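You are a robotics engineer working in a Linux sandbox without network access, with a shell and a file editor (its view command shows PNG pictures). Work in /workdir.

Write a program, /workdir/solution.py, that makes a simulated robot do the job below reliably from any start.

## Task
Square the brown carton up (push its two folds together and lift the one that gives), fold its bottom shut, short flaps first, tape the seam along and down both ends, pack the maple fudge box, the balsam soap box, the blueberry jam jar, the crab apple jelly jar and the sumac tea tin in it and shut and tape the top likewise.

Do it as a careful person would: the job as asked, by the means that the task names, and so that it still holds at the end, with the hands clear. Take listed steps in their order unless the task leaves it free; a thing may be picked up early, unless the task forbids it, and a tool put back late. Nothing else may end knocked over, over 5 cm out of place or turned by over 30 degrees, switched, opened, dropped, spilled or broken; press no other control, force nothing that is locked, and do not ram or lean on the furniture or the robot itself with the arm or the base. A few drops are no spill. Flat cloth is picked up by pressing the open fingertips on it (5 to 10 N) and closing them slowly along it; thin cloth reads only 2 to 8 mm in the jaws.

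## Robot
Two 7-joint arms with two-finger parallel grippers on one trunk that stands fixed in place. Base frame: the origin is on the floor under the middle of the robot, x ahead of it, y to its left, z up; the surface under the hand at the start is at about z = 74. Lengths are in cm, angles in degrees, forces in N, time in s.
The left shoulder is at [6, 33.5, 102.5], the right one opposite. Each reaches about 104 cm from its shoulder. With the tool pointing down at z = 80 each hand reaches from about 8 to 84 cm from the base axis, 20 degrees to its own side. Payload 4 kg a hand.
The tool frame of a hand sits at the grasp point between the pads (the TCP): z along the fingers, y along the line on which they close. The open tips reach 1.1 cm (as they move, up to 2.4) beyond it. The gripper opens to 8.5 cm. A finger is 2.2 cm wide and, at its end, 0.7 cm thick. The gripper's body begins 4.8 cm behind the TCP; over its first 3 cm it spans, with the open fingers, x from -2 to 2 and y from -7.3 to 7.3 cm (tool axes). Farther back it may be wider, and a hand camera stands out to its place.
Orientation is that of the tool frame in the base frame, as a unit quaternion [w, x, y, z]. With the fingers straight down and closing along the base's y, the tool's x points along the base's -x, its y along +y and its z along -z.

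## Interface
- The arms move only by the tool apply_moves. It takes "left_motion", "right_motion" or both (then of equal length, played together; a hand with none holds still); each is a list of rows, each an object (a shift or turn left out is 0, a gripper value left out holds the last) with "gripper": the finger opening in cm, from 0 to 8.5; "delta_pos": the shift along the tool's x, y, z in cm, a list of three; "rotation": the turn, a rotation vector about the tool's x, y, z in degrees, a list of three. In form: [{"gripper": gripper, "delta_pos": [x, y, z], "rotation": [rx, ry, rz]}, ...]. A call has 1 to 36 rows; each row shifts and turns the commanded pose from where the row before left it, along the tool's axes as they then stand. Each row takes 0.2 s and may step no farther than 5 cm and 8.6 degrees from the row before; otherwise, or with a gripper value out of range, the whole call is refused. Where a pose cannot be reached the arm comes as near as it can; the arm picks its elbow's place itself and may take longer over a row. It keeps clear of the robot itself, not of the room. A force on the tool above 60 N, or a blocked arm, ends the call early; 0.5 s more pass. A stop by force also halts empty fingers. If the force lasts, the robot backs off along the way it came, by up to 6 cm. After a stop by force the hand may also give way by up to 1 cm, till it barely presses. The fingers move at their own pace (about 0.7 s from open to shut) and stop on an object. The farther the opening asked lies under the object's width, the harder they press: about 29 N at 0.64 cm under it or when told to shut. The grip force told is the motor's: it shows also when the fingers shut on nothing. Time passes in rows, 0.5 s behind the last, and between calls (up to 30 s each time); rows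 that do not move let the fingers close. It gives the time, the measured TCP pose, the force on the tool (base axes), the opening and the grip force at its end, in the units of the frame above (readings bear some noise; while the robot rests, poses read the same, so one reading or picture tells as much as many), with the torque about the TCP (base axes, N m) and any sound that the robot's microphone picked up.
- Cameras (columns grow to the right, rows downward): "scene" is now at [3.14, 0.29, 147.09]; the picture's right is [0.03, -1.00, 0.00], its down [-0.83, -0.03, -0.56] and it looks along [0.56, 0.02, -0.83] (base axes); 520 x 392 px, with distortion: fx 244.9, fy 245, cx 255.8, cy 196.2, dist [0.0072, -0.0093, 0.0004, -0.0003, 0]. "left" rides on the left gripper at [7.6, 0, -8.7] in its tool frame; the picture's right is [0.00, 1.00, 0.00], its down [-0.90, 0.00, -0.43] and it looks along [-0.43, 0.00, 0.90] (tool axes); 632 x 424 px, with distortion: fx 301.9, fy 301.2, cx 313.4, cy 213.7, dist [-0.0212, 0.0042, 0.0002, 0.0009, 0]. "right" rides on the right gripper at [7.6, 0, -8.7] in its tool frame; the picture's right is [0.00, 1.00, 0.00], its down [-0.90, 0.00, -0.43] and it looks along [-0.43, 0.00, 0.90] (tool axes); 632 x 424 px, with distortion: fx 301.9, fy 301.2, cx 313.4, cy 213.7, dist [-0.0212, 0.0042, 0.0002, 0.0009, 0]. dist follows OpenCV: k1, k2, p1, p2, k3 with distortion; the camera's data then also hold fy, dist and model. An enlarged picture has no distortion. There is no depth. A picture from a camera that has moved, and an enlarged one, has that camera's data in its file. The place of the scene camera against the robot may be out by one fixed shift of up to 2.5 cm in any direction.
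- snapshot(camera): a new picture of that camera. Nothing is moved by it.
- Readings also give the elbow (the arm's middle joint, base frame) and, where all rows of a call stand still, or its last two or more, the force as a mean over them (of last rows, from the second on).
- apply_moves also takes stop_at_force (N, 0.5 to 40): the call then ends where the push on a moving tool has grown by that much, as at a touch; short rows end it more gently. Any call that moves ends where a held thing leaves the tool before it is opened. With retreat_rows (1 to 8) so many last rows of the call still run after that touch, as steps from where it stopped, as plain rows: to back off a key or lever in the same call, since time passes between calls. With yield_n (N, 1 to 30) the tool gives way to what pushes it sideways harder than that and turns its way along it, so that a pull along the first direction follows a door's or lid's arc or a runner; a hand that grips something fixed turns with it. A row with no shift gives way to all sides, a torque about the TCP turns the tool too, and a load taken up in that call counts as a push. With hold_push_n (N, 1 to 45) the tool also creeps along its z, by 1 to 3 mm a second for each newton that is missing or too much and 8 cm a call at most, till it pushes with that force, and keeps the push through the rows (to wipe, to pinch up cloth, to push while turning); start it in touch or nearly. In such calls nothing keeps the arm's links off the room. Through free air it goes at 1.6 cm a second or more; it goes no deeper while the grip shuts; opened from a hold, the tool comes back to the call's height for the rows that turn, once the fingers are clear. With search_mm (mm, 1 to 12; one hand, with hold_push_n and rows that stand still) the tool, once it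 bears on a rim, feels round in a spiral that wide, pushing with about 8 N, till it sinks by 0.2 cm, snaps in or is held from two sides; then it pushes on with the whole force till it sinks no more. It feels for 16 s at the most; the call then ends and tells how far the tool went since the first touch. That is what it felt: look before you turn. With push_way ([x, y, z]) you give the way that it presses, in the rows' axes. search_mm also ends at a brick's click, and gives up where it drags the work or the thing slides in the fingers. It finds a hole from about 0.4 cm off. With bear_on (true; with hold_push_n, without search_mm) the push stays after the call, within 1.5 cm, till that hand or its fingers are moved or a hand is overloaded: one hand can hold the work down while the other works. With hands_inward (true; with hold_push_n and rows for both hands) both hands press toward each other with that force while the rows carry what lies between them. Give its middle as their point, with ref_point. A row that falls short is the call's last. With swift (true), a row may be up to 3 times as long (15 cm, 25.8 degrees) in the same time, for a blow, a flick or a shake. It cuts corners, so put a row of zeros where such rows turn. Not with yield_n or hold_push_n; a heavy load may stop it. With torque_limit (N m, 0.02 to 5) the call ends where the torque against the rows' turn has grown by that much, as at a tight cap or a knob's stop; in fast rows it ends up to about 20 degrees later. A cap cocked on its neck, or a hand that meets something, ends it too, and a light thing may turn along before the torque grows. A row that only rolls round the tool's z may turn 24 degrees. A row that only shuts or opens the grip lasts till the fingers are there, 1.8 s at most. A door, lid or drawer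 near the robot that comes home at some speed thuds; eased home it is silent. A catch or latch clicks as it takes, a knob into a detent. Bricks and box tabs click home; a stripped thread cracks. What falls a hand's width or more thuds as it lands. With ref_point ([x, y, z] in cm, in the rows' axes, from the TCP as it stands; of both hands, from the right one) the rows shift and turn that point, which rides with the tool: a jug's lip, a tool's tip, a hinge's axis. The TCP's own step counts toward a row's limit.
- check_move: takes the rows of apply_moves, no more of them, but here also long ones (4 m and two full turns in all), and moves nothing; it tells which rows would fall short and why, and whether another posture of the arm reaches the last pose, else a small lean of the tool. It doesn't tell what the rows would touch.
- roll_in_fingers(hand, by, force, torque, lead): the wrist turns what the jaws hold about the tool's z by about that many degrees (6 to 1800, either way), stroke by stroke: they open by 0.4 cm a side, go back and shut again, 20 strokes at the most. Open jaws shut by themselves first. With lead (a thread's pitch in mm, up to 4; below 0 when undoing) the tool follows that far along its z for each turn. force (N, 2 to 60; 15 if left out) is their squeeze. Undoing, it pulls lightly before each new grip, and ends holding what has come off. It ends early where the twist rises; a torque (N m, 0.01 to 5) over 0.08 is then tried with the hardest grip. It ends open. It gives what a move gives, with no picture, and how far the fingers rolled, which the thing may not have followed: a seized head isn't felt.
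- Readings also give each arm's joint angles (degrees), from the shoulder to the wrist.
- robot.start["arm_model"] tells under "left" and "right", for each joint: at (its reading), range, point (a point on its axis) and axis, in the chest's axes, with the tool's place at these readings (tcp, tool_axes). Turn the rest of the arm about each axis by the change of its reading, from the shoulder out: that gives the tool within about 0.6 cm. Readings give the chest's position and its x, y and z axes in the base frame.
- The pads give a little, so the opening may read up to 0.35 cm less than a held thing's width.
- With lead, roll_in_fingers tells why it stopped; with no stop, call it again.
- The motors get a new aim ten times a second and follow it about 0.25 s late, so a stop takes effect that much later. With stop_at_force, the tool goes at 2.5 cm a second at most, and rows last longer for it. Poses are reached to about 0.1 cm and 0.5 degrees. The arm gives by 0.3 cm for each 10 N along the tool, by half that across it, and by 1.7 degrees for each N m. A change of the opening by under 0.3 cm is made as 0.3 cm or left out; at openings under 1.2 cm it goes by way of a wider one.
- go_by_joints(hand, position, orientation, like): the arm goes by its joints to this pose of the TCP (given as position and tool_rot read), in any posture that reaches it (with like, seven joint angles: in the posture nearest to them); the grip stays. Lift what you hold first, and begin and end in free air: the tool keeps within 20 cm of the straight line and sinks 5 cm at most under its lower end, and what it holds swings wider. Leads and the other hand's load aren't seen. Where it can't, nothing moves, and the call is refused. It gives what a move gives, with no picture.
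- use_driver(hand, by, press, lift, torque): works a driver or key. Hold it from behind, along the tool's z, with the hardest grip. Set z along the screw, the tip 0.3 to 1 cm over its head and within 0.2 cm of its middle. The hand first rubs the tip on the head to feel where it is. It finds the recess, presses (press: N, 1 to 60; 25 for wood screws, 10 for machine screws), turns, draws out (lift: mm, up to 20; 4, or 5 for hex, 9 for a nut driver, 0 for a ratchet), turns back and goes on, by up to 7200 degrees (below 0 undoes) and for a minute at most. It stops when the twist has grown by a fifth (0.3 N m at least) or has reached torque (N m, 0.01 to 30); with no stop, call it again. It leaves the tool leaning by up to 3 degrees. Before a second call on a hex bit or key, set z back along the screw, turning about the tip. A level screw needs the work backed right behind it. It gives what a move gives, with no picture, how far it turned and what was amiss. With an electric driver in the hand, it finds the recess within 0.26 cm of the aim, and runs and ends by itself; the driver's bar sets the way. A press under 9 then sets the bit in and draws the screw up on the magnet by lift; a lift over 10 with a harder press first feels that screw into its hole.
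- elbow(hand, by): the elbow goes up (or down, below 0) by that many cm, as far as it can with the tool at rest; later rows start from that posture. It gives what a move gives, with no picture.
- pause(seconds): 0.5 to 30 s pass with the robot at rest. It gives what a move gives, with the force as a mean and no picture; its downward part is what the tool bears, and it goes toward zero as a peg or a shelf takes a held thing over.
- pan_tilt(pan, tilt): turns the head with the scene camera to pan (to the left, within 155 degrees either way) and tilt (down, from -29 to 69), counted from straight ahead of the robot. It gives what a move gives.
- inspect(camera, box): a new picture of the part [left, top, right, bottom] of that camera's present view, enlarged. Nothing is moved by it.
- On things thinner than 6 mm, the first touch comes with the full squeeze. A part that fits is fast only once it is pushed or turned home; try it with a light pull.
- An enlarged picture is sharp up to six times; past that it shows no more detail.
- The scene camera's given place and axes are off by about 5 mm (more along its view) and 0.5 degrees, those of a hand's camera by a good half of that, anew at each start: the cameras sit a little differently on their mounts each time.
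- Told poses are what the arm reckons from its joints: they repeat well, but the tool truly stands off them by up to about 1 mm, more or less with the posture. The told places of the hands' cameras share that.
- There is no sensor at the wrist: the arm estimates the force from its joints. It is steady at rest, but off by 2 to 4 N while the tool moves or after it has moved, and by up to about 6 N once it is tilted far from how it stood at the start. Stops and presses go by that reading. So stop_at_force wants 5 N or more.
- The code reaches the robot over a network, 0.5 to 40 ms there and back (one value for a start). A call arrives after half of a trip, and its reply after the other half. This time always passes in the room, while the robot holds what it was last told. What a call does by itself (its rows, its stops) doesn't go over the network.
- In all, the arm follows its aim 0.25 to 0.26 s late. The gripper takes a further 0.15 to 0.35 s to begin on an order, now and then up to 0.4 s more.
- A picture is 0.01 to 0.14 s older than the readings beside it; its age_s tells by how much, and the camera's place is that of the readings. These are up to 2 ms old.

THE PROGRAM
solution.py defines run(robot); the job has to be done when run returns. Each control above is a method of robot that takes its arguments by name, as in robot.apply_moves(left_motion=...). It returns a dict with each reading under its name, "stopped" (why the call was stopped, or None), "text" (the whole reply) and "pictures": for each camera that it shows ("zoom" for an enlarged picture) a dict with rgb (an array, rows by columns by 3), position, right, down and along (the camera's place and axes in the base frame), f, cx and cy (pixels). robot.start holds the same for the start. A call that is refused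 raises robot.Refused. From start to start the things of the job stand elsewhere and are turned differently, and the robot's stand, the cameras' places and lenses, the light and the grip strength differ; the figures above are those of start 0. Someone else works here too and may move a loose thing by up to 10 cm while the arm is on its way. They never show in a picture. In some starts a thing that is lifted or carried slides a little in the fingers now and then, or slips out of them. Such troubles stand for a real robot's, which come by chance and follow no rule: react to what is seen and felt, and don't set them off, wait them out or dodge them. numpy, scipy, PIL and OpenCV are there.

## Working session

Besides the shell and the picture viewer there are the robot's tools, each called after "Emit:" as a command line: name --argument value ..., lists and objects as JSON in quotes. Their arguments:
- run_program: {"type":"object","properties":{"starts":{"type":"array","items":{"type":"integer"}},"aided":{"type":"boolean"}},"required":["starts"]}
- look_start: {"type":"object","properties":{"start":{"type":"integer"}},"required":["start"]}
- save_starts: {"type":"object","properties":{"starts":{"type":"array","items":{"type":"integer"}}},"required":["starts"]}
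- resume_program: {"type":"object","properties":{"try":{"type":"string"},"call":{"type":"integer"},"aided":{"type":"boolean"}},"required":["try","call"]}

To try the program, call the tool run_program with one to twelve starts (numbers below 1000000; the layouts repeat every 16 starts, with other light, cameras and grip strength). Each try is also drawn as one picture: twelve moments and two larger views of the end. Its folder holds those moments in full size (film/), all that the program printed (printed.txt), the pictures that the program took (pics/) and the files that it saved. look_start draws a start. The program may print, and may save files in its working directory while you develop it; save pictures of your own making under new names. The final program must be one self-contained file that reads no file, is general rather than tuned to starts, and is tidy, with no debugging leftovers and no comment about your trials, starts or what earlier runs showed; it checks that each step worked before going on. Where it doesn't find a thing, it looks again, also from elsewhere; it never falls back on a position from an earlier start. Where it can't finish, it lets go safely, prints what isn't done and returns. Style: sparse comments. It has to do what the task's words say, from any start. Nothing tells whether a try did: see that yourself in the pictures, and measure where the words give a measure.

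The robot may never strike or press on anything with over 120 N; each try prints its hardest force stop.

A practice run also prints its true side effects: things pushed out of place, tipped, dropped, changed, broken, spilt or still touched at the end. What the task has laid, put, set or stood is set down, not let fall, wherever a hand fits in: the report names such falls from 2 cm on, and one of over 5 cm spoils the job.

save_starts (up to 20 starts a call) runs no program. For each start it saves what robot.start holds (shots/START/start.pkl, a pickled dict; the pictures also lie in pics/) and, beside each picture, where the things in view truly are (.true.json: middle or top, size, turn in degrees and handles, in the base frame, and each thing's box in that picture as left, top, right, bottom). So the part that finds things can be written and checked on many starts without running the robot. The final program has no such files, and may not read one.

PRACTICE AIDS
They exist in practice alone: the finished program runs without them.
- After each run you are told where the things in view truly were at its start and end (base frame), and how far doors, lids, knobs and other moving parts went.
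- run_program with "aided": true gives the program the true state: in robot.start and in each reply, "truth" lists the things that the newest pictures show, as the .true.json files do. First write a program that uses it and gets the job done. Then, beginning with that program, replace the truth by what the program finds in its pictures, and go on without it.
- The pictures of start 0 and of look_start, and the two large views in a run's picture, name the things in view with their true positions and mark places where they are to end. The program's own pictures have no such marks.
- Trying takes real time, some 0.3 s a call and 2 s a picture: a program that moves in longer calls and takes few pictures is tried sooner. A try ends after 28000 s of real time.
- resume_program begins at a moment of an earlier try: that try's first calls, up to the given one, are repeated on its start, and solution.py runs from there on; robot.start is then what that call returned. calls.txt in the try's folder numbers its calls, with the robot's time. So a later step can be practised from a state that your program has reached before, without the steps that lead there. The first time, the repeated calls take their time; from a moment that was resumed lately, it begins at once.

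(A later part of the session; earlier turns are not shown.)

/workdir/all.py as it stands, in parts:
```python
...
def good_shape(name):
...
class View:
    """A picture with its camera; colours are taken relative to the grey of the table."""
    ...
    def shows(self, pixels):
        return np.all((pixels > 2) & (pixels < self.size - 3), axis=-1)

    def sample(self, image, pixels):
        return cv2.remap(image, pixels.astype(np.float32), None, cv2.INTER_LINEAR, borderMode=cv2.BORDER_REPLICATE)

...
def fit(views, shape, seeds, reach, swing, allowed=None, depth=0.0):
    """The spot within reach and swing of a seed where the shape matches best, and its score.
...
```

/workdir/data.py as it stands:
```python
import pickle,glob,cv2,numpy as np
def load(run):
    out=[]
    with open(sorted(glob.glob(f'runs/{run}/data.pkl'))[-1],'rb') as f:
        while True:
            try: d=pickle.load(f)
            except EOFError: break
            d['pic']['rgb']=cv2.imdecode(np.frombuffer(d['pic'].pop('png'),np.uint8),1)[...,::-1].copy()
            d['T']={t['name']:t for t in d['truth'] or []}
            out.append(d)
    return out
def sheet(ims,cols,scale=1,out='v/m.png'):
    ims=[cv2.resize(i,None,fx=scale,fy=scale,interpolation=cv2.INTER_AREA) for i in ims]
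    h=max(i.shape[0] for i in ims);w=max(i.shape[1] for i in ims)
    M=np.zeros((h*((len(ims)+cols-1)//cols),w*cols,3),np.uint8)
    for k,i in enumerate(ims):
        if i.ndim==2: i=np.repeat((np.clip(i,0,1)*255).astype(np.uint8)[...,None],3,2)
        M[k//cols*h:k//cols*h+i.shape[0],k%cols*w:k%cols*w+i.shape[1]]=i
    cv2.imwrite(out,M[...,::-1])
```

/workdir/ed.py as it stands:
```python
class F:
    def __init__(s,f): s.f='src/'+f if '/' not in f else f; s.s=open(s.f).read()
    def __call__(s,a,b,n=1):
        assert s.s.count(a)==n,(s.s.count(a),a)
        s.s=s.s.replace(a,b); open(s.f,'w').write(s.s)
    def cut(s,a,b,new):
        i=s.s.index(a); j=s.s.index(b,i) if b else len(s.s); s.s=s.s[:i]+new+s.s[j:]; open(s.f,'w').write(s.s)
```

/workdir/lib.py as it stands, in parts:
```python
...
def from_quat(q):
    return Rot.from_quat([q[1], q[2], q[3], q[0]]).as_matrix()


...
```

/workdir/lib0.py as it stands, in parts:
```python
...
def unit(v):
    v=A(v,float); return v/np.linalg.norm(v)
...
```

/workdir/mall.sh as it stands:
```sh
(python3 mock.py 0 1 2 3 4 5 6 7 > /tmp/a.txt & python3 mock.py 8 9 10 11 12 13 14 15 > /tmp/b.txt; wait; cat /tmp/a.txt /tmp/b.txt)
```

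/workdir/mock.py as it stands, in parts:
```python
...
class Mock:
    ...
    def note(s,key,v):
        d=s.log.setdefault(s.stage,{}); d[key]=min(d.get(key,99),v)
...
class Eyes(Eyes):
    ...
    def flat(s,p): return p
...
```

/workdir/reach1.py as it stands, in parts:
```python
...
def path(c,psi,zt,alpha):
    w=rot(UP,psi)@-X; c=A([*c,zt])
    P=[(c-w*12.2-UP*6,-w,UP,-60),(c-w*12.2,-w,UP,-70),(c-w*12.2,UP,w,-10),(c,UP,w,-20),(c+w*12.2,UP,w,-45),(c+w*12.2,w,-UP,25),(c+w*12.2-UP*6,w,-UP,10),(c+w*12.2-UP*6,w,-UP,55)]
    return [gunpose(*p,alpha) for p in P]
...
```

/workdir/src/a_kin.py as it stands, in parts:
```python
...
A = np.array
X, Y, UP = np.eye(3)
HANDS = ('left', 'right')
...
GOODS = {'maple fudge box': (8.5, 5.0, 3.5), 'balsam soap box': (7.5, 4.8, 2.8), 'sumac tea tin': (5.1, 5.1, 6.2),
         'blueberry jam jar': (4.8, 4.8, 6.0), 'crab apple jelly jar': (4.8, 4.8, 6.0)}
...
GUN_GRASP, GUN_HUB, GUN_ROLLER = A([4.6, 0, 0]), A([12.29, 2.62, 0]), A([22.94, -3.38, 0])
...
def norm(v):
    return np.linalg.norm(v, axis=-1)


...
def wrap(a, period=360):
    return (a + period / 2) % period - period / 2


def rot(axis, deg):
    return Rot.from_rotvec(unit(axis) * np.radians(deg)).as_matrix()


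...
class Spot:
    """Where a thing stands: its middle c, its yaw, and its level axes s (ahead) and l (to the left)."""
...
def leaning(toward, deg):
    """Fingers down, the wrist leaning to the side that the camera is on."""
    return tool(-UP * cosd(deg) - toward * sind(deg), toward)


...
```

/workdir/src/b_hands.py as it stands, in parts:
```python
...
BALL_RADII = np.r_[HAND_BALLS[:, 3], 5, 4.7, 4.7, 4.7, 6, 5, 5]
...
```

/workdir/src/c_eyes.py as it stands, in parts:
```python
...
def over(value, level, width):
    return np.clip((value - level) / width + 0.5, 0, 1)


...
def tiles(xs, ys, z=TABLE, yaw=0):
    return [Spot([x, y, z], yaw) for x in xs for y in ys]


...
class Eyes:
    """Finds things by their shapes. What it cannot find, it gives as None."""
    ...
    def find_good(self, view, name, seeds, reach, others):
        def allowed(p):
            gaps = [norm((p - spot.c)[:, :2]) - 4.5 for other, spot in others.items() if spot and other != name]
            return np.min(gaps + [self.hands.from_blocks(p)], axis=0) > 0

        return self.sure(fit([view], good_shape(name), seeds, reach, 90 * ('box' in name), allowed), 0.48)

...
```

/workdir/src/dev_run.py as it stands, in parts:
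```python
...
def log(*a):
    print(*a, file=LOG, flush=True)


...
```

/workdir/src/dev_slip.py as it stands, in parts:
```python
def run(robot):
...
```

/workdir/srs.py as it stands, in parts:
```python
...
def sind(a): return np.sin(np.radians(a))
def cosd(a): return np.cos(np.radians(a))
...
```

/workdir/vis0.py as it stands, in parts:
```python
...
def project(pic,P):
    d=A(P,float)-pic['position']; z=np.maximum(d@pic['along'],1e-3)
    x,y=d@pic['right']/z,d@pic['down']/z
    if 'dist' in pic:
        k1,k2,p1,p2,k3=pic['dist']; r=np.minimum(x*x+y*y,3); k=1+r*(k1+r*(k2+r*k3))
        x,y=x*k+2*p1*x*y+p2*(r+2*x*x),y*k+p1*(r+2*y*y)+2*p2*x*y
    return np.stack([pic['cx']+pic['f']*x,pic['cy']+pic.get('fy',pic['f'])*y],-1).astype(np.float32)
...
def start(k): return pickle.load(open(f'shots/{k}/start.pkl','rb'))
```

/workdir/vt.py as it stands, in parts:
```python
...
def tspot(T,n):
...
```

```bash
cd /workdir && for s in 41 48 50 52 53; do echo "== $s"; grep -B6 -m1 "miss" runs/048_start$s/log.txt | sed 's/, /,/g; s/ appl / /; s/the commanded pose is now.*//' | cut -c1-120; done; grep -c "" runs/048_start41/calls.txt; grep -E "^SLIP [a-z ]{5} grip" runs/048_start*/log.txt | awk '{print $2,$(NF-2)}' | sort | uniq -c | awk '{printf "%s:%s×%s ",$2,$3,$1}'
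```

```text
== 41
41 t73 pick:976 l[58.6,10.9,94.5] F[1,-1,0] g8.5/0   
43 t74 pick:986 l[58.7,10.9,85.5] F[-2,1,-1] g7.1/0   
44 t78 pick:987 l[58.6,10.9,77.4] F[-1,-1,2] g7.1/0   
45 t80 pick:988 l[58.6,11.0,77.4] F[-1,-1,2] g4.6/0   
46 t81 pick:991 l[58.6,11.0,77.4] F[-1,-1,2] g7.1/0   
47 t82 pick:992 l[58.6,11.0,87.5] F[0,1,0] g7.1/0   
SLIP sumac tea tin miss
== 48
156 t266 pick:976 l[66.3,4.1,93.7] F[3,0,0] g8.5/0   
158 t267 pick:986 l[66.4,4.1,84.8] F[1,0,-2] g6.8/0   
159 t271 pick:987 l[66.4,4.1,76.7] F[2,1,0] g6.8/0   
160 t272 pick:988 l[66.4,4.2,76.8] F[2,1,0] g4.3/0   
161 t273 pick:991 l[66.4,4.1,76.7] F[3,1,0] g6.8/0   
162 t274 pick:992 l[66.4,4.1,86.8] F[2,1,-1] g6.8/0   
SLIP balsam soap box miss
== 50
203 t326 pick:976 l[42.0,18.8,94.5] F[2,2,1] g8.5/0   
205 t327 pick:986 l[42.0,18.8,85.4] F[2,3,2] g6.8/0   
206 t331 pick:987 l[42.0,18.7,77.5] F[2,2,3] g6.8/0   
207 t332 pick:988 l[42.0,18.8,77.5] F[2,3,3] g4.3/0   
208 t333 pick:991 l[42.0,18.7,77.5] F[2,2,3] g6.8/0   
209 t334 pick:992 l[42.0,18.8,87.6] F[2,1,2] g6.8/0   
SLIP crab apple jelly jar miss
== 52
39 t62 pick:976 l[57.7,1.7,88.7] F[-1,1,1] g8.5/0   
40 t63 pick:976 l[44.0,-0.2,94.4] F[-2,1,0] g8.5/0   
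42 t64 pick:986 l[44.0,-0.2,85.4] F[-2,-1,0] g7.1/0   
43 t67 pick:987 l[44.1,-0.3,81.5] F[-3,1,3] g7.2/0 stopped in row 4 (left hand): the force on the tool changed by as muc
44 t68 pick:991 l[44.0,-0.3,81.6] F[0,2,5] g7.2/1   
45 t69 pick:992 l[44.1,-0.3,91.4] F[-2,0,0] g7.1/0   
SLIP sumac tea tin miss
== 53
24 t42 pick:976 l[64.9,-1.4,93.6] F[-3,1,-2] g8.5/0   
26 t43 pick:986 l[64.9,-1.4,84.7] F[0,0,-1] g6.8/0   
27 t47 pick:987 l[65.0,-1.4,76.7] F[0,2,-1] g6.8/0   
28 t48 pick:988 l[65.0,-1.4,76.7] F[0,2,-1] g4.3/0   
29 t49 pick:991 l[65.0,-1.4,76.7] F[0,2,-1] g6.8/0   
30 t50 pick:992 l[64.9,-1.3,86.7] F[-1,1,-2] g6.8/0   
SLIP balsam soap box miss
212
balsa:0.3]/3×1 balsa:0.5]/3×1 balsa:17×2 balsa:18×6 balsa:19×4 blueb:17×3 blueb:18×10 blueb:19×1 blueb:20×2 crab:17×3 crab:18×8 crab:19×2 crab:20×1 crab:21×1 maple:0.0]/0×1 maple:0.6]/3×1 maple:10×1 maple:11×3 maple:12×3 maple:13×3 maple:14×1 maple:8×2 maple:9×1 sumac:16×2 sumac:17×3 sumac:18×6 sumac:19×1 sumac:20×1 sumac:21×1 
```

```bash
cd /workdir
python3 - <<'EOF'
import sys; sys.path.insert(0,'.')
from ed import F
f=F('./mock.py')
f("""        s.note('arms',(norm(B['left'][:,None]-B['right'])-BALL_RADII-BALL_RADII[:,None]).min())
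""","""        G=norm(B['left'][:,None]-B['right'])-BALL_RADII-BALL_RADII[:,None]
        s.note('hands',G[:10,:10].min()); G[:10,:10]=99; s.note('arms',G.min())
        if G.min()<s.log[s.stage].get('arms',99)+1e-9: s.worst[s.stage]=(np.unravel_index(G.argmin(),G.shape),[f.lineno for f in traceback.extract_stack() if f.name in ('shut','tape','lock','square','tumble','pack')][-1:],{h:np.degrees(s.q[h][0]).round().astype(int).tolist() for h in HANDS})
""")
f("import sys,time,copy,vis0","import sys,time,copy,vis0,traceback")
f("s.log={}; s.stage=''","s.log={}; s.worst={}; s.stage=''")
f("lim={'arms':-2.5,","lim={'hands':-2.5,'arms':2.5,")
f("if bad: print('    ',st,bad)","if bad: print('    ',st,bad,*([[int(i) for i in r.worst[st][0]],r.worst[st][1],r.worst[st][2]] if 'arms' in bad and os.environ.get('V') else []))")
EOF
export OMP_NUM_THREADS=1; V=1 python3 mock.py 0 5 2>&1 | cut -c1-230
```

```text
0 ok work [ 48. -12.] 16 calls 275 rows 1966 swings 52 T~761 cpu 13 suma[41, 0]>[56, 17] blue[52, 8]>[66, 16] bals[66, 4]>[68, 27] flat+4.4
     shutting the bottom {'arms': -2.7} [12, 17] [1257] {'left': [46, 46, -51, 73, -117, -89, -115], 'right': [30, 34, 36, 88, -44, 77, -56]}
     shutting the top {'arms': 0.8} [10, 4] [1243] {'left': [21, 72, -73, 75, -93, -85, -109], 'right': [-1, 33, -26, 96, 16, 55, -15]}
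5 ok work [ 48.5 -12.2] 15 calls 241 rows 1853 swings 41 T~675 cpu 12 bals[65, -1]>[69, 20]
     shutting the bottom {'arms': -2.2} [12, 17] [1257] {'left': [48, 44, -44, 73, -121, -85, -112], 'right': [28, 35, 34, 88, -44, 76, -57]}
     shutting the top {'arms': 0.8} [10, 4] [1243] {'left': [21, 72, -73, 74, -93, -85, -107], 'right': [-6, 35, -34, 95, 22, 57, -20]}
```

```bash
cd /workdir && python3 - <<'EOF'
from ed import F
f=F('a_kin.py')
f("cost += (np.maximum(0, 22 - self.side * elbow[:, 1]) / 12) ** 2","cost += (np.maximum(0, 36 - self.side * elbow[:, 1]) / 14) ** 2")
EOF
export OMP_NUM_THREADS=1; V=1 sh mall.sh 2>&1 | cut -c1-190 | sed 's/, /,/g'
```

```text
0 ok work [ 48. -12.] 16 calls 270 rows 1984 swings 47 T~742 cpu 13 suma[41,0]>[56,17] blue[52,8]>[66,16] bals[66,4]>[68,27] flat+4.4
     folding the first short flap {'-strain': -2.3}
     shutting the bottom {'arms': 0.8,'-strain': -3.4} [10,4] [1243] {'left': [24,59,-62,70,-110,-82,-101],'right': [-17,34,-55,88,29,73,-26]}
     taping the bottom {'-strain': -3.4}
     packing {'-strain': -3.6}
     shutting the top {'arms': 0.8,'-strain': -5.0} [10,4] [1243] {'left': [24,64,-58,75,75,74,73],'right': [-1,33,-26,96,16,55,-15]}
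     taping the top {'-strain': -3.8}
1 ok work [ 47.  -11.6] 17 calls 280 rows 1938 swings 55 T~770 cpu 13 suma[54,-11]>[65,9] mapl[46,-2]>[41,17] crab[32,-8]>[25,5] blue[21,-5]>[36,7]
     making room {'-strain': -2.1}
     folding the first short flap {'-strain': -2.0}
     shutting the bottom {'arms': 0.8,'-strain': -3.4} [10,4] [1243] {'left': [23,58,-62,73,-110,-82,-104],'right': [-16,33,-53,89,27,72,-24]}
     taping the bottom {'-strain': -3.4}
     packing {'-strain': -3.3}
     shutting the top {'arms': 0.8,'-strain': -3.8} [10,4] [1243] {'left': [23,66,-62,77,78,77,70],'right': [-5,33,-34,97,22,56,-19]}
     taping the top {'-strain': -3.8}
2 ok work [ 48. -12.] 16 calls 245 rows 1831 swings 47 T~696 cpu 12 bals[62,13]>[60,19]
     shutting the bottom {'arms': 0.8,'-strain': -3.4} [10,4] [1243] {'left': [23,59,-64,70,-108,-83,-101],'right': [-17,35,-55,88,29,73,-26]}
     taping the bottom {'-strain': -3.4}
     packing {'-strain': -3.6}
     shutting the top {'arms': 0.8,'-strain': -5.0} [10,4] [1243] {'left': [24,64,-58,75,75,75,73],'right': [-1,33,-26,96,16,55,-15]}
     taping the top {'-strain': -3.8}
3 ok work [ 47.  -11.6] 17 calls 234 rows 1785 swings 47 T~680 cpu 12
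     shutting the bottom {'arms': 0.8,'-strain': -3.4} [10,4] [1243] {'left': [23,58,-62,73,-110,-82,-104],'right': [-16,33,-52,89,27,72,-24]}
     taping the bottom {'-strain': -3.4}
     packing {'-strain': -4.8}
     shutting the top {'arms': 0.8,'-strain': -3.8} [10,4] [1243] {'left': [23,66,-63,77,78,78,70],'right': [-5,33,-34,97,22,56,-19]}
     taping the top {'-strain': -3.8}
4 ok work [ 47.  -11.6] 17 calls 282 rows 1935 swings 59 T~786 cpu 13 bals[58,2]>[61,13] suma[44,0]>[31,9] blue[35,0]>[43,25] mapl[46,14]>[55,24]
     shutting the bottom {'arms': 0.8,'-strain': -3.4} [10,4] [1243] {'left': [23,58,-62,73,-110,-82,-104],'right': [-16,33,-53,89,27,72,-24]}
     taping the bottom {'-strain': -3.4}
     packing {'-strain': -3.3}
     shutting the top {'arms': 0.8,'-strain': -3.8} [10,4] [1243] {'left': [22,66,-63,77,79,78,69],'right': [-5,33,-34,97,22,56,-19]}
     taping the top {'-strain': -3.8}
5 ok work [ 48.5 -12.2] 15 calls 240 rows 1837 swings 41 T~671 cpu 12 bals[65,-1]>[69,20]
     shutting the bottom {'arms': 0.8,'-strain': -3.3} [10,4] [1243] {'left': [24,58,-59,69,-112,-80,-99],'right': [-12,31,-44,87,22,71,-20]}
     taping the bottom {'-strain': -3.3}
     turning the carton over {'-strain': -3.7}
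     packing {'-strain': -3.8}
     shutting the top {'arms': 0.8,'-strain': -3.7} [10,4] [1243] {'left': [21,72,-73,74,-93,-85,-107],'right': [-6,35,-33,95,22,57,-20]}
     taping the top {'-strain': -3.7}
6 ok work [ 47.  -11.6] 17 calls 242 rows 1846 swings 42 T~678 cpu 12 bals[58,16]>[66,17]
     folding the first short flap {'-strain': -2.6}
     shutting the bottom {'arms': 0.8,'-strain': -3.4} [10,4] [1243] {'left': [23,58,-62,73,-110,-82,-104],'right': [-5,27,-32,90,15,68,-13]}
     taping the bottom {'-strain': -3.4}
     packing {'-strain': -3.3}
     shutting the top {'arms': 0.8,'-strain': -3.8} [10,4] [1243] {'left': [22,66,-64,77,79,79,69],'right': [-5,33,-34,97,22,56,-19]}
     taping the top {'-strain': -3.8}
7 ok work [ 47.  -11.6] 17 calls 244 rows 1807 swings 47 T~691 cpu 12 mapl[49,8]>[40,16]
     shutting the bottom {'arms': 0.8,'-strain': -3.4} [10,4] [1243] {'left': [23,58,-62,73,-110,-82,-104],'right': [-16,33,-53,89,27,72,-24]}
     taping the bottom {'-strain': -3.4}
     packing {'-strain': -3.4}
     shutting the top {'arms': 0.8,'-strain': -3.9} [10,4] [1243] {'left': [21,69,-68,77,83,82,69],'right': [-5,34,-33,97,22,56,-19]}
     taping the top {'-strain': -3.8}
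8 ok work [ 47.  -11.6] 17 calls 265 rows 1892 swings 48 T~724 cpu 13 suma[52,-2]>[63,15] bals[61,3]>[60,26] mapl[51,16]>[49,20]
     shutting the bottom {'arms': 0.8,'-strain': -3.4} [10,4] [1243] {'left': [23,58,-62,73,-110,-82,-104],'right': [-16,33,-53,89,27,72,-24]}
     taping the bottom {'-strain': -3.4}
     packing {'-strain': -3.4}
     shutting the top {'arms': 0.8,'-strain': -3.9} [10,4] [1243] {'left': [23,64,-60,77,76,76,70],'right': [-5,33,-34,97,22,56,-19]}
     taping the top {'-strain': -3.8}
9 ok work [39.5 -9. ] 25 calls 263 rows 1903 swings 42 T~702 cpu 13 bals[47,13]>[53,22] suma[59,11]>[62,15] flat+5.2
     folding the first short flap {'-strain': -3.3}
     shutting the bottom {'arms': 0.8,'-strain': -3.8} [10,4] [1243] {'left': [26,48,-56,87,61,77,60],'right': [-18,29,-61,98,27,69,-25]}
     taping the bottom {'post': 0.2,'-strain': -6.4}
     turning the carton over {'-strain': -2.9}
     packing {'-strain': -2.5}
     shutting the top {'arms': 0.8,'-strain': -4.6} [10,4] [1243] {'left': [21,67,-72,91,82,87,48],'right': [-5,30,-40,107,24,52,-21]}
     taping the top {'post': 0.2,'-strain': -7.8,'leaf': 0.0}
10 ok work [ 48. -12.] 16 calls 262 rows 1938 swings 44 T~716 cpu 13 suma[53,-4]>[56,17] blue[40,-1]>[40,26] bals[62,8]>[68,18]
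     folding the first short flap {'-strain': -2.0}
     shutting the bottom {'arms': 0.8,'-strain': -3.4} [10,4] [1243] {'left': [23,59,-64,70,-108,-83,-101],'right': [-17,35,-55,88,29,73,-26]}
     taping the bottom {'-strain': -3.4}
     packing {'-strain': -3.6}
     shutting the top {'arms': 0.8,'-strain': -3.8} [10,4] [1243] {'left': [21,72,-73,75,-93,-85,-109],'right': [-1,33,-26,96,16,55,-15]}
     taping the top {'-strain': -3.8}
11 ok work [ 47.  -11.6] 17 calls 254 rows 1828 swings 52 T~720 cpu 12 crab[38,16]>[34,18] flat+1.7
     folding the first short flap {'-strain': -2.4}
     shutting the bottom {'arms': 0.8,'-strain': -3.4} [10,4] [1243] {'left': [23,58,-62,73,-110,-82,-103],'right': [-16,33,-53,89,27,72,-24]}
     taping the bottom {'-strain': -3.4}
     packing {'-strain': -3.3}
     shutting the top {'arms': 0.8,'-strain': -3.8} [10,4] [1243] {'left': [23,66,-63,77,78,78,70],'right': [-5,33,-34,97,22,56,-19]}
     taping the top {'-strain': -3.8}
12 ok work [ 47.  -11.6] 17 calls 247 rows 1812 swings 49 T~701 cpu 12 crab[49,12]>[50,18]
     folding the first short flap {'-strain': -2.0}
     shutting the bottom {'arms': 0.8,'-strain': -3.4} [10,4] [1243] {'left': [23,58,-62,73,-110,-82,-104],'right': [-16,33,-53,89,27,72,-24]}
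     taping the bottom {'-strain': -3.4}
     packing {'-strain': -3.3}
     shutting the top {'arms': 0.8,'-strain': -3.8} [10,4] [1243] {'left': [22,67,-65,77,80,79,69],'right': [-5,33,-34,97,22,56,-19]}
     taping the top {'-strain': -3.8,'leaf': -1.8}
13 ok work [ 47.  -11.6] 17 calls 257 rows 1865 swings 51 T~726 cpu 12 bals[47,1]>[59,14] suma[38,4]>[43,26]
     shutting the bottom {'arms': 0.8,'-strain': -3.4} [10,4] [1243] {'left': [23,58,-62,73,-110,-82,-104],'right': [-16,33,-53,89,27,72,-24]}
     taping the bottom {'-strain': -3.4}
     packing {'-strain': -3.4}
     shutting the top {'arms': 0.8,'-strain': -3.9} [10,4] [1243] {'left': [22,68,-67,77,81,81,69],'right': [-6,33,-34,97,22,56,-19]}
     taping the top {'-strain': -3.8}
14 ok work [39.5 -9. ] 25 calls 237 rows 1771 swings 44 T~668 cpu 11
     folding the first short flap {'-strain': -2.7}
     shutting the bottom {'arms': 0.8,'-strain': -3.8} [10,4] [1243] {'left': [25,50,-59,87,63,78,59],'right': [-18,29,-61,98,27,69,-25]}
     taping the bottom {'post': 0.2,'-strain': -6.5}
     turning the carton over {'-strain': -2.9}
     packing {'-strain': -3.4}
     shutting the top {'arms': 0.8,'-strain': -4.6} [10,4] [1243] {'left': [21,68,-74,91,83,88,48],'right': [-5,30,-40,107,24,52,-21]}
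     taping the top {'post': 0.2,'-strain': -7.8}
15 ok work [ 47.  -11.6] 17 calls 241 rows 1805 swings 49 T~696 cpu 11 flat+0.6
     shutting the bottom {'arms': 0.8,'-strain': -3.4} [10,4] [1243] {'left': [23,58,-62,73,-110,-82,-104],'right': [-16,33,-53,89,27,72,-24]}
     taping the bottom {'-strain': -3.4}
     packing {'-strain': -3.4}
     shutting the top {'arms': 0.8,'-strain': -3.8} [10,4] [1243] {'left': [22,67,-65,77,81,80,69],'right': [-5,33,-34,97,22,56,-19]}
     taping the top {'-strain': -3.8}
```

```bash
cd /workdir && python3 - <<'EOF'
from ed import F
f=F('a_kin.py')
f("36 - self.side * elbow[:, 1]) / 14","34 - self.side * elbow[:, 1]) / 14")
f=F('./mock.py')
f("s.note('hands',G[:10,:10].min()); G[:10,:10]=99;","s.note('hands',min(G[:10].min(),G[:,:10].min())); G[:10]=99; G[:,:10]=99;")
f("'-strain':-2,","'-strain':-6,")
EOF
export OMP_NUM_THREADS=1; (V=1 sh mall.sh 2>&1 | grep -v " ok work" | cut -c1-170 | sed 's/, /,/g' | sort | uniq -c | head -14); python3 - <<'EOF'
from data import *
ims=[]
for s in (50,52):
    D=[d for d in load('048_start%d'%s) if d['cam']=='right']
    print(s,[(d['call'],d['kind']) for d in D])
    ims+=[d['pic']['rgb'] for d in D[1:7:2]]
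sheet(ims,3,0.6)
EOF
```

```text
      1      shutting the bottom {'arms': 1.1} [12,12] [1243] {'left': [20,44,-63,73,58,89,75],'right': [-7,22,-42,98,16,65,-15]}
      1      shutting the bottom {'arms': 1.1} [12,12] [1243] {'left': [21,43,-60,73,56,88,76],'right': [-7,22,-42,98,16,65,-15]}
      9      shutting the bottom {'arms': 1.1} [12,12] [1243] {'left': [24,53,-65,55,-113,-93,-87],'right': [-8,28,-38,89,18,69,-16]}
      1      shutting the bottom {'arms': 1.1} [12,12] [1243] {'left': [24,53,-65,55,-113,-93,-87],'right': [1,25,-23,90,10,67,-9]}
      1      shutting the bottom {'arms': 1.1} [12,12] [1243] {'left': [24,55,-66,52,-111,-94,-84],'right': [-8,29,-38,88,18,69,-17]}
      1      shutting the bottom {'arms': 1.1} [12,12] [1243] {'left': [24,55,-66,52,-112,-94,-84],'right': [-8,29,-38,88,18,69,-17]}
      1      shutting the bottom {'arms': 1.1} [12,12] [1243] {'left': [25,54,-64,52,-113,-93,-84],'right': [-8,29,-38,88,18,69,-17]}
      1      shutting the bottom {'arms': 1.1} [12,12] [1243] {'left': [26,54,-61,50,-115,-92,-82],'right': [-9,29,-37,87,19,70,-17]}
      1      shutting the top {'arms': 1.1} [12,12] [1243] {'left': [16,59,-79,82,75,94,62],'right': [1,27,-31,107,18,51,-16]}
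      1      shutting the top {'arms': 1.1} [12,12] [1243] {'left': [16,60,-80,82,76,95,62],'right': [1,27,-31,107,18,51,-16]}
      1      shutting the top {'arms': 1.1} [12,12] [1243] {'left': [20,60,-68,65,74,87,85],'right': [-5,33,-34,97,22,56,-19]}
      1      shutting the top {'arms': 1.1} [12,12] [1243] {'left': [20,65,-77,60,-98,-93,-92],'right': [-1,33,-25,96,16,55,-15]}
      3      shutting the top {'arms': 1.1} [12,12] [1243] {'left': [20,65,-77,62,-98,-93,-94],'right': [-1,33,-26,96,16,55,-15]}
      1      shutting the top {'arms': 1.1} [12,12] [1243] {'left': [21,58,-64,65,70,85,85],'right': [-5,33,-34,97,22,56,-19]}
50 [(88, 'gun_round'), (91, 'gun_round'), (94, 'gun_round'), (96, 'gun_round'), (98, 'gun_round'), (101, 'gun_round'), (104, 'gun_round'), (107, 'gun_round'), (113, 'gun_round'), (116, 'gun_round'), (119, 'gun_round'), (121, 'gun_round'), (123, 'gun_round'), (126, 'gun_round'), (129, 'gun_round'), (132, 'gun_round')]
52 [(79, 'gun_round'), (82, 'gun_round'), (85, 'gun_round'), (87, 'gun_round'), (89, 'gun_round'), (92, 'gun_round'), (95, 'gun_round'), (98, 'gun_round'), (104, 'gun_round'), (107, 'gun_round'), (110, 'gun_round'), (112, 'gun_round'), (114, 'gun_round'), (117, 'gun_round'), (120, 'gun_round'), (123, 'gun_round')]
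```

View /workdir/v/m.png

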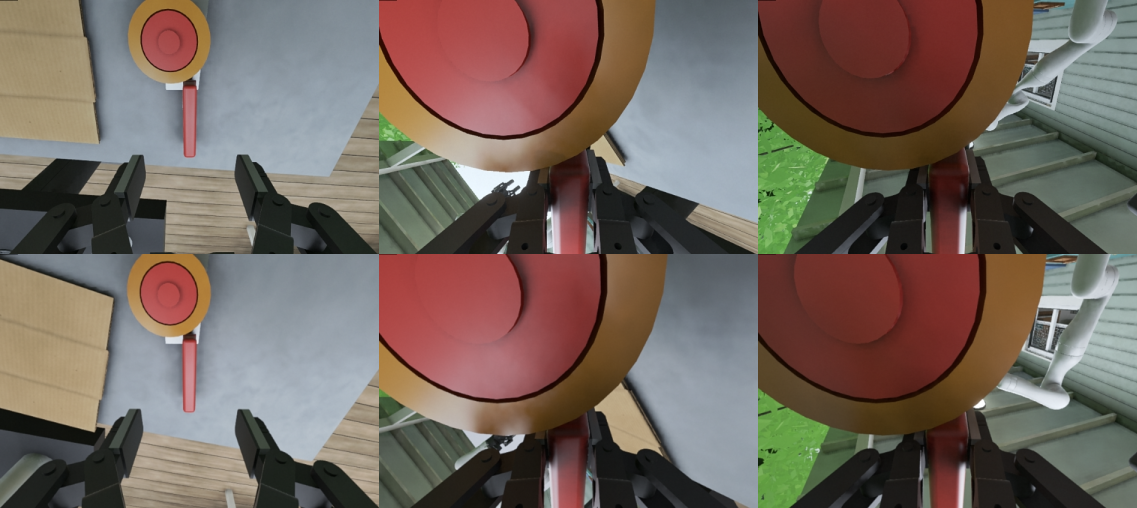

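```bash
cd /workdir && cat > t_gun.py <<'EOF'
from vt import *
from scipy.optimize import least_squares
def pose(d):
    n=d['now']; w,x,y,z=n['right_tool_rot']; return A(n['right_position']),Rot.from_quat([x,y,z,w]).as_matrix()
def hub(view,p,R):
    axes=R@leaning(X,0).T
    view.position,view.axes=(view.position-p)@axes+GUN_GRASP,axes.T@view.axes
    ring=A([[cosd(a),sind(a),0] for a in range(0,360,4)])
    bright=view.tone.max(axis=2)
    dark=cv2.morphologyEx(bright,cv2.MORPH_BLACKHAT,np.ones((19,19),np.uint8))
    def pixels(v,r):
        return view.project(GUN_HUB+2.4*UP+v[...,None,:3]+ (ring*r[...,None,None])@rot(Y,v.flat[3]).T)
    best=None
    slides=A([[x,0,z] for x in np.arange(-1.5,4,0.2) for z in np.arange(-2,3.5,0.2)])
    for turn in (-10,0,10,20):
        S=rot(Y,turn); c=GUN_HUB+2.4*UP+slides[:,None]
        inner,outer=(view.project(c+ring*r@S.T) for r in (3.35,3.85))
        sc=((view.sample(view.tints['red'],inner)-view.sample(view.tints['red'],outer))*view.shows(outer)).mean(axis=1)
        if best is None or sc.max()>best[0]: best=sc.max(),np.r_[slides[sc.argmax()],turn]
    v=best[1]
    def at(v,pts): return view.project(GUN_HUB+2.4*UP+v[:3]+pts@rot(Y,v[3]).T)
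    for span in (0.5,0.3,0.15):
        radii=3.6+np.linspace(-span,span,61)
        px=at(v,ring[:,None]*radii[:,None]); d=view.sample(dark,px)*view.shows(px).all(axis=1)[:,None]
        good=d.max(axis=1)>0.3
        w=np.maximum(d-0.6*d.max(axis=1,keepdims=True),0)[good]; seen=(px[good]*w[...,None]).sum(axis=1)/w.sum(axis=1)[:,None]
        out=unit(px[good,-1]-px[good,0])
        tang=unit(at(v,(ring@rot(UP,1).T*3.6)[good])-at(v,ring[good]*3.6)); nrm=tang[:,::-1]*[1,-1]
        r=least_squares(lambda v:np.r_[((at(v,ring[good]*3.6)-seen)*nrm).sum(axis=1),v[1]*WY],v,loss='soft_l1',diff_step=None,x_scale=[1,1,1,10],jac=lambda v:J(v,lambda v:np.r_[((at(v,ring[good]*3.6)-seen)*nrm).sum(axis=1),v[1]*WY]))
        v=r.x
    return v,best[0],good.sum(),np.abs(r.fun).mean()
def J(v,f): return np.column_stack([(f(v+e)-f(v-e))/(2*e.max()) for e in np.diag([.02,.02,.02,.3])])
WY=float(sys.argv[1])
for run in sys.argv[2:]:
    print(run); v0=None
    for d in load(run):
        if d['cam']!='right' or d['now'].get('right_finger_gap',9)>2.6 or 'red tape gun' not in d['T']: continue
        p,R=pose(d); t=d['T']['red tape gun']; ax=R@leaning(X,0).T
        def err(a):
            G=ax@rot(Y,a); return (np.degrees(np.arccos(G[2,2]))-t['tilt'])**2+(wrap(np.degrees(np.arctan2(G[1,0],G[0,0]))-t['yaw'])*np.hypot(*G[:2,0]))**2
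        a=min(np.arange(-20,25,.2),key=err); c=(A(t['centre'])-p)@ax+GUN_GRASP
        hubt=c+rot(Y,a)@(GUN_HUB+2.4*UP-A([8.9,1.67,.1]))-GUN_HUB-2.4*UP
        v,sc,n,res=hub(View(d['pic']),p,R)
        if t['tilt']<2: v0=v-np.r_[hubt,a]
        print(' ',d['call'],'true',np.r_[hubt,a].round(1).tolist(),'fit',v.round(1).tolist(),'err',(v-(0 if v0 is None else v0)-np.r_[hubt,a]).round(1).tolist(),'%.2f %d %.2f'%(sc,n,res))
EOF
python3 t_gun.py 1 048_start50 046_start41 | sed 's/, /,/g'
```

```text
048_start50
046_start41
```

```bash
cd /workdir && python3 - <<'EOF'
from data import *
d=[d for d in load('048_start50') if d['cam']=='right'][2]
print(d['now'].keys(), d['T'].keys(), d['pic'].keys())
EOF
```

```text
dict_keys(['stopped', 'taken']) dict_keys(['brown carton', 'maple fudge box', 'brown carton inside', 'balsam soap box', 'blueberry jam jar', 'crab apple jelly jar', 'sumac tea tin', 'red tape gun', 'brown carton right bottom flap', 'brown carton back wall', 'brown carton back bottom flap', 'brown carton back top flap']) dict_keys(['position', 'right', 'down', 'along', 'f', 'cx', 'cy', 'fy', 'dist', 'model', 'age_s', 'rgb'])
```

```bash
cd /workdir && python3 - <<'EOF'
from ed import F
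f=F('./t_gun.py')
f.cut("def pose(d):","def hub","""S0=vis0.start(0); w,x,y,z=S0['right_tool_rot']; R0=Rot.from_quat([x,y,z,w]).as_matrix(); P0=S0['pictures']['right']
cam=lambda P:np.column_stack([P['right'],P['down'],P['along']])
def pose(d):
    R=cam(d['pic'])@np.linalg.inv(R0.T@cam(P0)); return d['pic']['position']-R@R0.T@(A(P0['position'])-S0['right_position']),R
""")
f("d['now'].get('right_finger_gap',9)>2.6 or 'red tape gun' not in d['T']: continue","'red tape gun' not in d['T'] or norm(pose(d)[0]-d['T']['red tape gun']['centre'])>9: continue")
EOF
python3 t_gun.py 1 048_start50 046_start41 | sed 's/, /,/g'
```

```text
048_start50
  94 true [-0.1,0.1,-0.0,-0.0] fit [-0.2,-0.1,0.3,-0.0] err [0.0,0.0,0.0,0.0] 0.39 46 0.15
  96 true [0.2,0.1,-0.4,2.6] fit [0.0,-0.0,-0.1,2.8] err [-0.0,0.0,0.0,0.2] 0.40 47 0.16
  98 true [0.2,0.1,-0.5,3.6] fit [0.1,-0.1,-0.1,3.4] err [-0.0,-0.0,-0.0,-0.2] 0.43 48 0.17
  101 true [0.3,0.0,-0.6,4.0] fit [0.1,-0.1,-0.2,4.1] err [-0.0,0.1,0.1,0.1] 0.37 47 0.15
  104 true [0.2,0.1,-0.5,3.8] fit [0.1,-0.1,-0.2,3.7] err [-0.0,-0.0,0.0,-0.1] 0.48 47 0.17
  107 true [0.2,0.1,-0.5,3.8] fit [0.1,-0.1,-0.2,3.9] err [0.1,0.0,-0.0,0.1] 0.44 47 0.14
  119 true [0.0,0.1,-0.0,-0.0] fit [-0.2,-0.1,0.3,0.1] err [0.0,-0.0,0.0,0.0] 0.41 46 0.17
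  121 true [0.2,0.2,-0.4,2.6] fit [0.1,-0.0,-0.1,2.8] err [0.0,-0.0,-0.0,0.1] 0.41 47 0.16
  123 true [0.2,0.1,-0.5,3.4] fit [0.1,-0.0,-0.2,3.6] err [0.1,-0.0,-0.0,0.1] 0.40 47 0.17
  126 true [0.3,0.1,-0.6,4.0] fit [0.2,-0.0,-0.3,4.5] err [0.1,0.0,0.0,0.4] 0.34 47 0.17
  129 true [0.7,0.1,-0.9,7.2] fit [0.5,-0.1,-0.6,6.7] err [0.1,-0.1,-0.0,-0.5] 0.43 49 0.22
  132 true [1.5,0.1,-1.3,9.8] fit [1.4,-0.1,-1.0,9.3] err [0.1,-0.1,0.0,-0.6] 0.49 43 0.40
046_start41
  143 true [0.7,0.0,-2.2,15.2] fit [1.1,0.2,-1.7,15.3] err [0.5,0.1,0.5,0.1] 0.36 46 0.20/workdir/t_gun.py:42: RuntimeWarning: invalid value encountered in arccos
  G=ax@rot(Y,a); return (np.degrees(np.arccos(G[2,2]))-t['tilt'])**2+(wrap(np.degrees(np.arctan2(G[1,0],G[0,0]))-t['yaw'])*np.hypot(*G[:2,0]))**2
```

```bash
cd /workdir && grep "EYE.*good" runs/046_start33/log.txt | grep -v "score 0.[6-9]" | cut -c1-100; cat > t_good.py <<'EOF'
from vt import *
import glob
res={}; ims=[]
for run in sorted(glob.glob('runs/04[468]_start*')):
    for d in load(run[5:]):
        if d['cam']!='left' or d['kind'] not in ('good','goods','goodszone'): continue
        v=View(d['pic']); P=A(d['pic']['position'])
        for n in GOODS:
            t=d['T'].get(n)
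            if not t or t['tilt']>5 or t['centre'][2]>78 or norm((A(t['centre'])-P)[:2])>12 or P[2]>106: continue
            s=tspot(d['T'],n); f,sc=fit([v],good_shape(n),[s],3,10*('box' in n))
            res.setdefault(n,[]).append(sc)
            if sc<0.6 or norm(f.c-s.c)>1.2:
                px=v.project(s.c+UP*GOODS[n][2]).astype(int)
                print(run[5:],d['call'],n[:5],'%.2f err %.1f'%(sc,norm(f.c-s.c)),v.tone[px[1],px[0]].round(2))
                ims.append(cv2.getRectSubPix(d['pic']['rgb'],(160,160),tuple(map(float,px))))
print({n[:5]:np.percentile(r,[0,10,50]).round(2).tolist()+[len(r)] for n,r in res.items()})
if ims: sheet(ims[:16],8)
EOF
python3 t_good.py
```

```text
EYE 53 good crab  None score 0.32
EYE 57 good crab  None score 0.32
EYE 61 good crab  None score 0.32
EYE 65 good crab  None score 0.33
EYE 69 good crab  None score 0.33
EYE 73 good crab  None score 0.31
EYE 77 good crab  None score 0.32
EYE 81 good crab  None score 0.32
046_start32 50 crab  0.21 err 0.5 [-1.29 -1.36 -1.4 ]
046_start32 62 sumac 0.00 err 9.4 [ 0.14 -0.02 -0.3 ]
046_start32 62 blueb 0.02 err 5.3 [0.23 0.22 0.18]
046_start33 31 sumac 0.59 err 0.2 [0.42 0.42 0.42]
046_start33 53 crab  0.28 err 0.4 [0.37 0.04 0.03]
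046_start33 57 crab  0.28 err 0.4 [0.37 0.04 0.02]
046_start33 61 crab  0.28 err 0.4 [0.37 0.04 0.03]
046_start33 65 crab  0.29 err 0.3 [0.37 0.04 0.03]
046_start33 69 crab  0.29 err 0.4 [0.37 0.04 0.03]
046_start33 73 crab  0.27 err 0.3 [0.36 0.04 0.03]
046_start33 77 crab  0.28 err 0.3 [0.37 0.05 0.04]
046_start33 81 crab  0.28 err 0.4 [0.37 0.04 0.03]
046_start41 39 balsa 0.42 err 0.4 [-0.11  0.2  -0.2 ]
048_start41 10 balsa 0.32 err 0.9 [0.24 0.3  0.15]
048_start41 26 maple 0.47 err 0.5 [0.54 0.52 0.48]
048_start41 42 balsa 0.30 err 1.6 [0.28 0.39 0.26]
048_start41 67 blueb 0.00 err 9.4 [0.07 0.06 0.07]
048_start41 134 balsa 0.32 err 1.0 [0.1  0.2  0.01]
048_start41 150 maple 0.46 err 0.6 [0.53 0.51 0.46]
048_start41 199 blueb 0.00 err 9.4 [0.06 0.06 0.07]
048_start48 9 crab  0.02 err 5.6 [-0.09 -0.08 -0.08]
048_start48 26 blueb 0.04 err 0.5 [-1.3  -1.32 -1.31]
048_start48 42 crab  0.02 err 6.3 [ 0.16 -0.01 -0.31]
048_start48 58 maple 0.00 err 9.4 [-0.03 -0.02 -0.02]
048_start48 58 crab  0.06 err 0.4 [-1.27 -1.31 -1.31]
048_start48 74 maple 0.32 err 0.4 [-0.01 -0.01 -0.01]
048_start48 74 crab  0.56 err 0.5 [ 0.25 -0.47 -0.49]
048_start48 157 blueb 0.04 err 0.4 [-1.33 -1.32 -1.32]
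048_start48 165 crab  0.03 err 6.9 [ 0.14 -0.03 -0.33]
048_start48 181 maple 0.00 err 9.4 [-0.13 -0.12 -0.1 ]
048_start48 181 crab  0.07 err 0.4 [-1.24 -1.26 -1.31]
048_start48 197 maple 0.33 err 0.4 [-0.  0. -0.]
048_start48 197 crab  0.56 err 0.4 [ 0.24 -0.45 -0.48]
048_start49 9 crab  0.00 err 9.4 [-0.22 -0.28 -0.34]
048_start49 74 blueb 0.19 err 0.2 [0.12 0.12 0.12]
048_start49 144 sumac 0.38 err 0.3 [0.21 0.18 0.17]
048_start49 209 blueb 0.19 err 0.2 [-0.52 -0.83 -1.23]
048_start50 9 blueb 0.29 err 0.7 [ 0.09 -0.24  0.18]
048_start50 9 crab  0.00 err 9.4 [0.02 0.02 0.02]
048_start50 25 crab  0.00 err 9.4 [0.04 0.03 0.04]
048_start50 41 balsa 0.16 err 0.3 [ 0.04  0.07 -0.06]
048_start50 57 maple 0.53 err 0.2 [ 0.13  0.02 -0.1 ]
048_start50 57 blueb 0.35 err 0.2 [ 0.   -0.24  0.09]
048_start50 57 crab  0.02 err 5.8 [-1.23 -1.24 -1.33]
048_start50 73 crab  0.60 err 0.6 [ 0.31 -0.7  -0.76]
048_start50 140 blueb 0.30 err 0.6 [ 0.07 -0.26  0.16]
048_start50 140 crab  0.00 err 9.4 [0.03 0.03 0.03]
048_start50 156 crab  0.00 err 9.4 [0.04 0.03 0.05]
048_start50 172 balsa 0.01 err 2.1 [-0.08 -0.06 -0.08]
048_start50 188 maple 0.49 err 0.2 [-0.16 -0.33 -0.53]
048_start50 188 blueb 0.35 err 0.2 [-0.   -0.25  0.09]
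048_start50 188 crab  0.02 err 5.2 [-1.18 -1.23 -1.29]
048_start50 204 crab  0.58 err 0.5 [ 0.31 -0.72 -0.79]
048_start51 8 sumac 0.10 err 5.0 [-0.68 -0.72 -0.73]
048_start51 8 crab  0.00 err 9.4 [0.13 0.12 0.12]
048_start51 24 crab  0.01 err 2.2 [-1.06 -1.12 -1.15]
048_start51 139 sumac 0.18 err 0.3 [-0.52 -0.56 -0.56]
048_start51 139 crab  0.00 err 9.4 [0.12 0.11 0.11]
048_start51 155 crab  0.01 err 2.1 [-1.07 -1.11 -1.15]
048_start52 9 crab  0.03 err 6.2 [-0.03 -0.03 -0.03]
048_start52 25 sumac 0.01 err 3.9 [-0.12 -0.1  -0.11]
048_start52 41 blueb 0.42 err 0.2 [ 0.11 -0.27  0.22]
048_start52 64 blueb 0.00 err 9.4 [-0.04 -0.06 -0.05]
048_start52 64 crab  0.58 err 0.3 [ 0.36 -0.49 -0.52]
048_start52 131 crab  0.03 err 6.3 [-0.05 -0.04 -0.05]
048_start52 147 sumac 0.24 err 6.7 [-0.19  0.16 -0.66]
048_start52 163 blueb 0.01 err 3.4 [-0.04 -0.04 -0.05]
048_start52 195 blueb 0.00 err 9.4 [-0.06 -0.07 -0.07]
048_start52 195 crab  0.55 err 0.2 [ 0.36 -0.47 -0.51]
048_start53 9 sumac 0.27 err 1.0 [0.49 0.46 0.44]
048_start53 33 blueb 0.00 err 9.4 [-0.02 -0.01 -0.01]
048_start53 65 blueb 0.13 err 0.3 [-1.04 -1.12 -1.2 ]
048_start53 133 sumac 0.31 err 0.5 [0.49 0.48 0.45]
048_start53 165 blueb 0.00 err 9.4 [-0.02 -0.01 -0.01]
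048_start53 197 blueb 0.02 err 2.1 [-1.06 -1.13 -1.2 ]
048_start54 8 balsa 0.06 err 7.7 [-0.04 -0.03 -0.03]
048_start54 8 blueb 0.02 err 6.2 [-0.09 -0.26 -0.45]
048_start54 40 balsa 0.18 err 0.2 [-0.26 -0.41 -0.58]
048_start54 40 blueb 0.04 err 5.6 [-1.06 -1.12 -1.18]
048_start54 72 maple 0.48 err 0.2 [ 0.08 -0.13 -0.28]
048_start54 72 blueb 0.00 err 9.4 [-0.19 -0.21 -0.22]
048_start54 72 crab  0.44 err 0.2 [ 0.36 -0.26 -0.27]
048_start54 139 balsa 0.06 err 7.7 [-0.06 -0.04 -0.04]
048_start54 139 blueb 0.02 err 6.2 [-0.05 -0.22 -0.42]
048_start54 171 balsa 0.17 err 0.5 [-0.   -0.14 -0.3 ]
048_start54 171 blueb 0.04 err 5.5 [-1.08 -1.13 -1.18]
048_start54 203 maple 0.47 err 0.2 [0.42 0.33 0.24]
048_start54 203 blueb 0.00 err 9.4 [-0.11 -0.13 -0.13]
048_start54 203 crab  0.41 err 0.2 [ 0.37 -0.26 -0.27]
{'sumac': [0.0, 0.15, 0.75, 28], 'blueb': [0.0, 0.0, 0.24, 40], 'crab ': [0.0, 0.0, 0.28, 43], 'balsa': [0.01, 0.14, 0.67, 29], 'maple': [0.0, 0.33, 0.87, 27]}
```

```bash
cd /workdir && cat > t_good.py <<'EOF'
from vt import *
import glob
S0=vis0.start(0); w,x,y,z=S0['left_tool_rot']; R0=Rot.from_quat([x,y,z,w]).as_matrix(); P0=S0['pictures']['left']
cam=lambda P:np.column_stack([P['right'],P['down'],P['along']])
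def pose(d):
    R=cam(d['pic'])@np.linalg.inv(R0.T@cam(P0)); return d['pic']['position']-R@R0.T@(A(P0['position'])-S0['left_position']),R
res={}; ims=[]; E=Eyes(None,type('H',(),{'from_blocks':lambda s,p:np.full(len(p),9)})()); SC=[0]; _f=fit
def fit(*a,**k): r=_f(*a,**k); SC[0]=r; return r
for run in sorted(glob.glob('runs/04[468]_start*')):
    seen=set()
    for d in load(run[5:]):
        if d['cam']=='left' and d['kind']=='good' and sys.argv[1]=='hand': names=[n for n in GOODS if n in d['T'] and norm((A(d['T'][n]['centre'])-pose(d)[0])[:2])<2]
        elif d['cam']=='zoom' and d['kind'] in ('goods','goodszone') and sys.argv[1]=='scene' and not seen: names=[n for n in GOODS if n in d['T']]
        else: continue
        v=View(d['pic'])
        for n in names:
            t=d['T'][n]
            if t['tilt']>5 or t['centre'][2]>78 or (n,tuple(np.round(t['centre']))) in seen: continue
            seen.add((n,tuple(np.round(t['centre']))))
            s=tspot(d['T'],n); others={m:tspot(d['T'],m) for m in GOODS if m in d['T'] and (d['cam']=='left' or 'tin' in n)}
            E.find_good(v,n,[Spot(s.at(a,b),s.yaw) for a in (-8,0,8) for b in (-8,0,8)] if d['cam']=='left' else tiles(range(20,78,10),range(-12,50,10)),4 if d['cam']=='left' else 5,others); f,sc=SC[0]
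            res.setdefault(n,[]).append(sc)
            if sc<0.58 or norm(f.c-s.c)>(1.2 if d['cam']=='left' else 4.5):
                px=v.project(s.c+UP*GOODS[n][2]).astype(int)
                if len(ims)<12: print(run[5:],d['call'],n[:5],'%.2f err %.1f'%(sc,norm(f.c-s.c)),v.tone[px[1],px[0]].round(2))
                ims.append(cv2.getRectSubPix(d['pic']['rgb'],(160,160),tuple(map(float,px))))
print({n[:5]:np.percentile(r,[0,10,50]).round(2).tolist()+[len(r)] for n,r in res.items()})
if ims: sheet(ims[:16],8)
EOF
export OMP_NUM_THREADS=1; python3 t_good.py hand; python3 - <<'EOF'
from ed import F
f=F('c_eyes.py')
f("""'red': lit * over(-green, 0.25, 0.3) * over(warm, 0.4, 0.3),""","""'red': lit * over(-green, 0.1, 0.12) * over(warm, 0.17, 0.14) * over(r - g - 2.5 * (g - b), 0, 0.2),""")
f("""'purple': lit * over(-green, 0.25, 0.3) * over(-warm, -0.25, 0.2),""","""'purple': lit * over(-green, 0.14, 0.16) * over(-warm - 0.3 * green, -0.05, 0.1),""")
f("""'green': lit * over(green, 0.17, 0.2) * over(-warm, -0.35, 0.2),""","""'green': lit * over(green, 0.08, 0.1) * over(g - r, 0.02, 0.06),""")
EOF
python3 t_good.py hand > /tmp/a.txt & python3 t_good.py scene > /tmp/b.txt; wait; cat /tmp/a.txt /tmp/b.txt
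```

```text
Traceback (most recent call last):
  File "/workdir/t_good.py", line 21, in <module>
    E.find_good(v,n,[Spot(s.at(a,b),s.yaw) for a in (-8,0,8) for b in (-8,0,8)] if d['cam']=='left' else tiles(range(20,78,10),range(-12,50,10)),4 if d['cam']=='left' else 5,others); f,sc=SC[0]
                                                                                                                                                                                       ^^^^
TypeError: cannot unpack non-iterable int object
Traceback (most recent call last):
  File "/workdir/t_good.py", line 21, in <module>
    E.find_good(v,n,[Spot(s.at(a,b),s.yaw) for a in (-8,0,8) for b in (-8,0,8)] if d['cam']=='left' else tiles(range(20,78,10),range(-12,50,10)),4 if d['cam']=='left' else 5,others); f,sc=SC[0]
                                                                                                                                                                                       ^^^^
TypeError: cannot unpack non-iterable int object
Traceback (most recent call last):
  File "/workdir/t_good.py", line 21, in <module>
    E.find_good(v,n,[Spot(s.at(a,b),s.yaw) for a in (-8,0,8) for b in (-8,0,8)] if d['cam']=='left' else tiles(range(20,78,10),range(-12,50,10)),4 if d['cam']=='left' else 5,others); f,sc=SC[0]
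                                                                                                                                                                                       ^^^^
TypeError: cannot unpack non-iterable int object
```

```bash
cd /workdir && sed -i 's/^res={}; ims/import vt\nres={}; ims/; s/^for run in sorted/vt.fit=fit\nfor run in sorted/' t_good.py && export OMP_NUM_THREADS=1; python3 t_good.py scene > /tmp/b.txt & sleep 1; python3 t_good.py hand > /tmp/a.txt; wait; cat /tmp/a.txt /tmp/b.txt
```

```text
{'sumac': [0.59, 0.73, 0.77, 15], 'blueb': [0.68, 0.85, 0.9, 9], 'balsa': [0.67, 0.73, 0.79, 12], 'maple': [0.79, 0.85, 0.88, 10], 'crab ': [0.73, 0.76, 0.84, 9]}
{'maple': [0.7, 0.71, 0.74, 16], 'balsa': [0.81, 0.84, 0.88, 16], 'sumac': [0.75, 0.77, 0.83, 16], 'blueb': [0.86, 0.88, 0.97, 16], 'crab ': [0.78, 0.79, 0.86, 16]}
```

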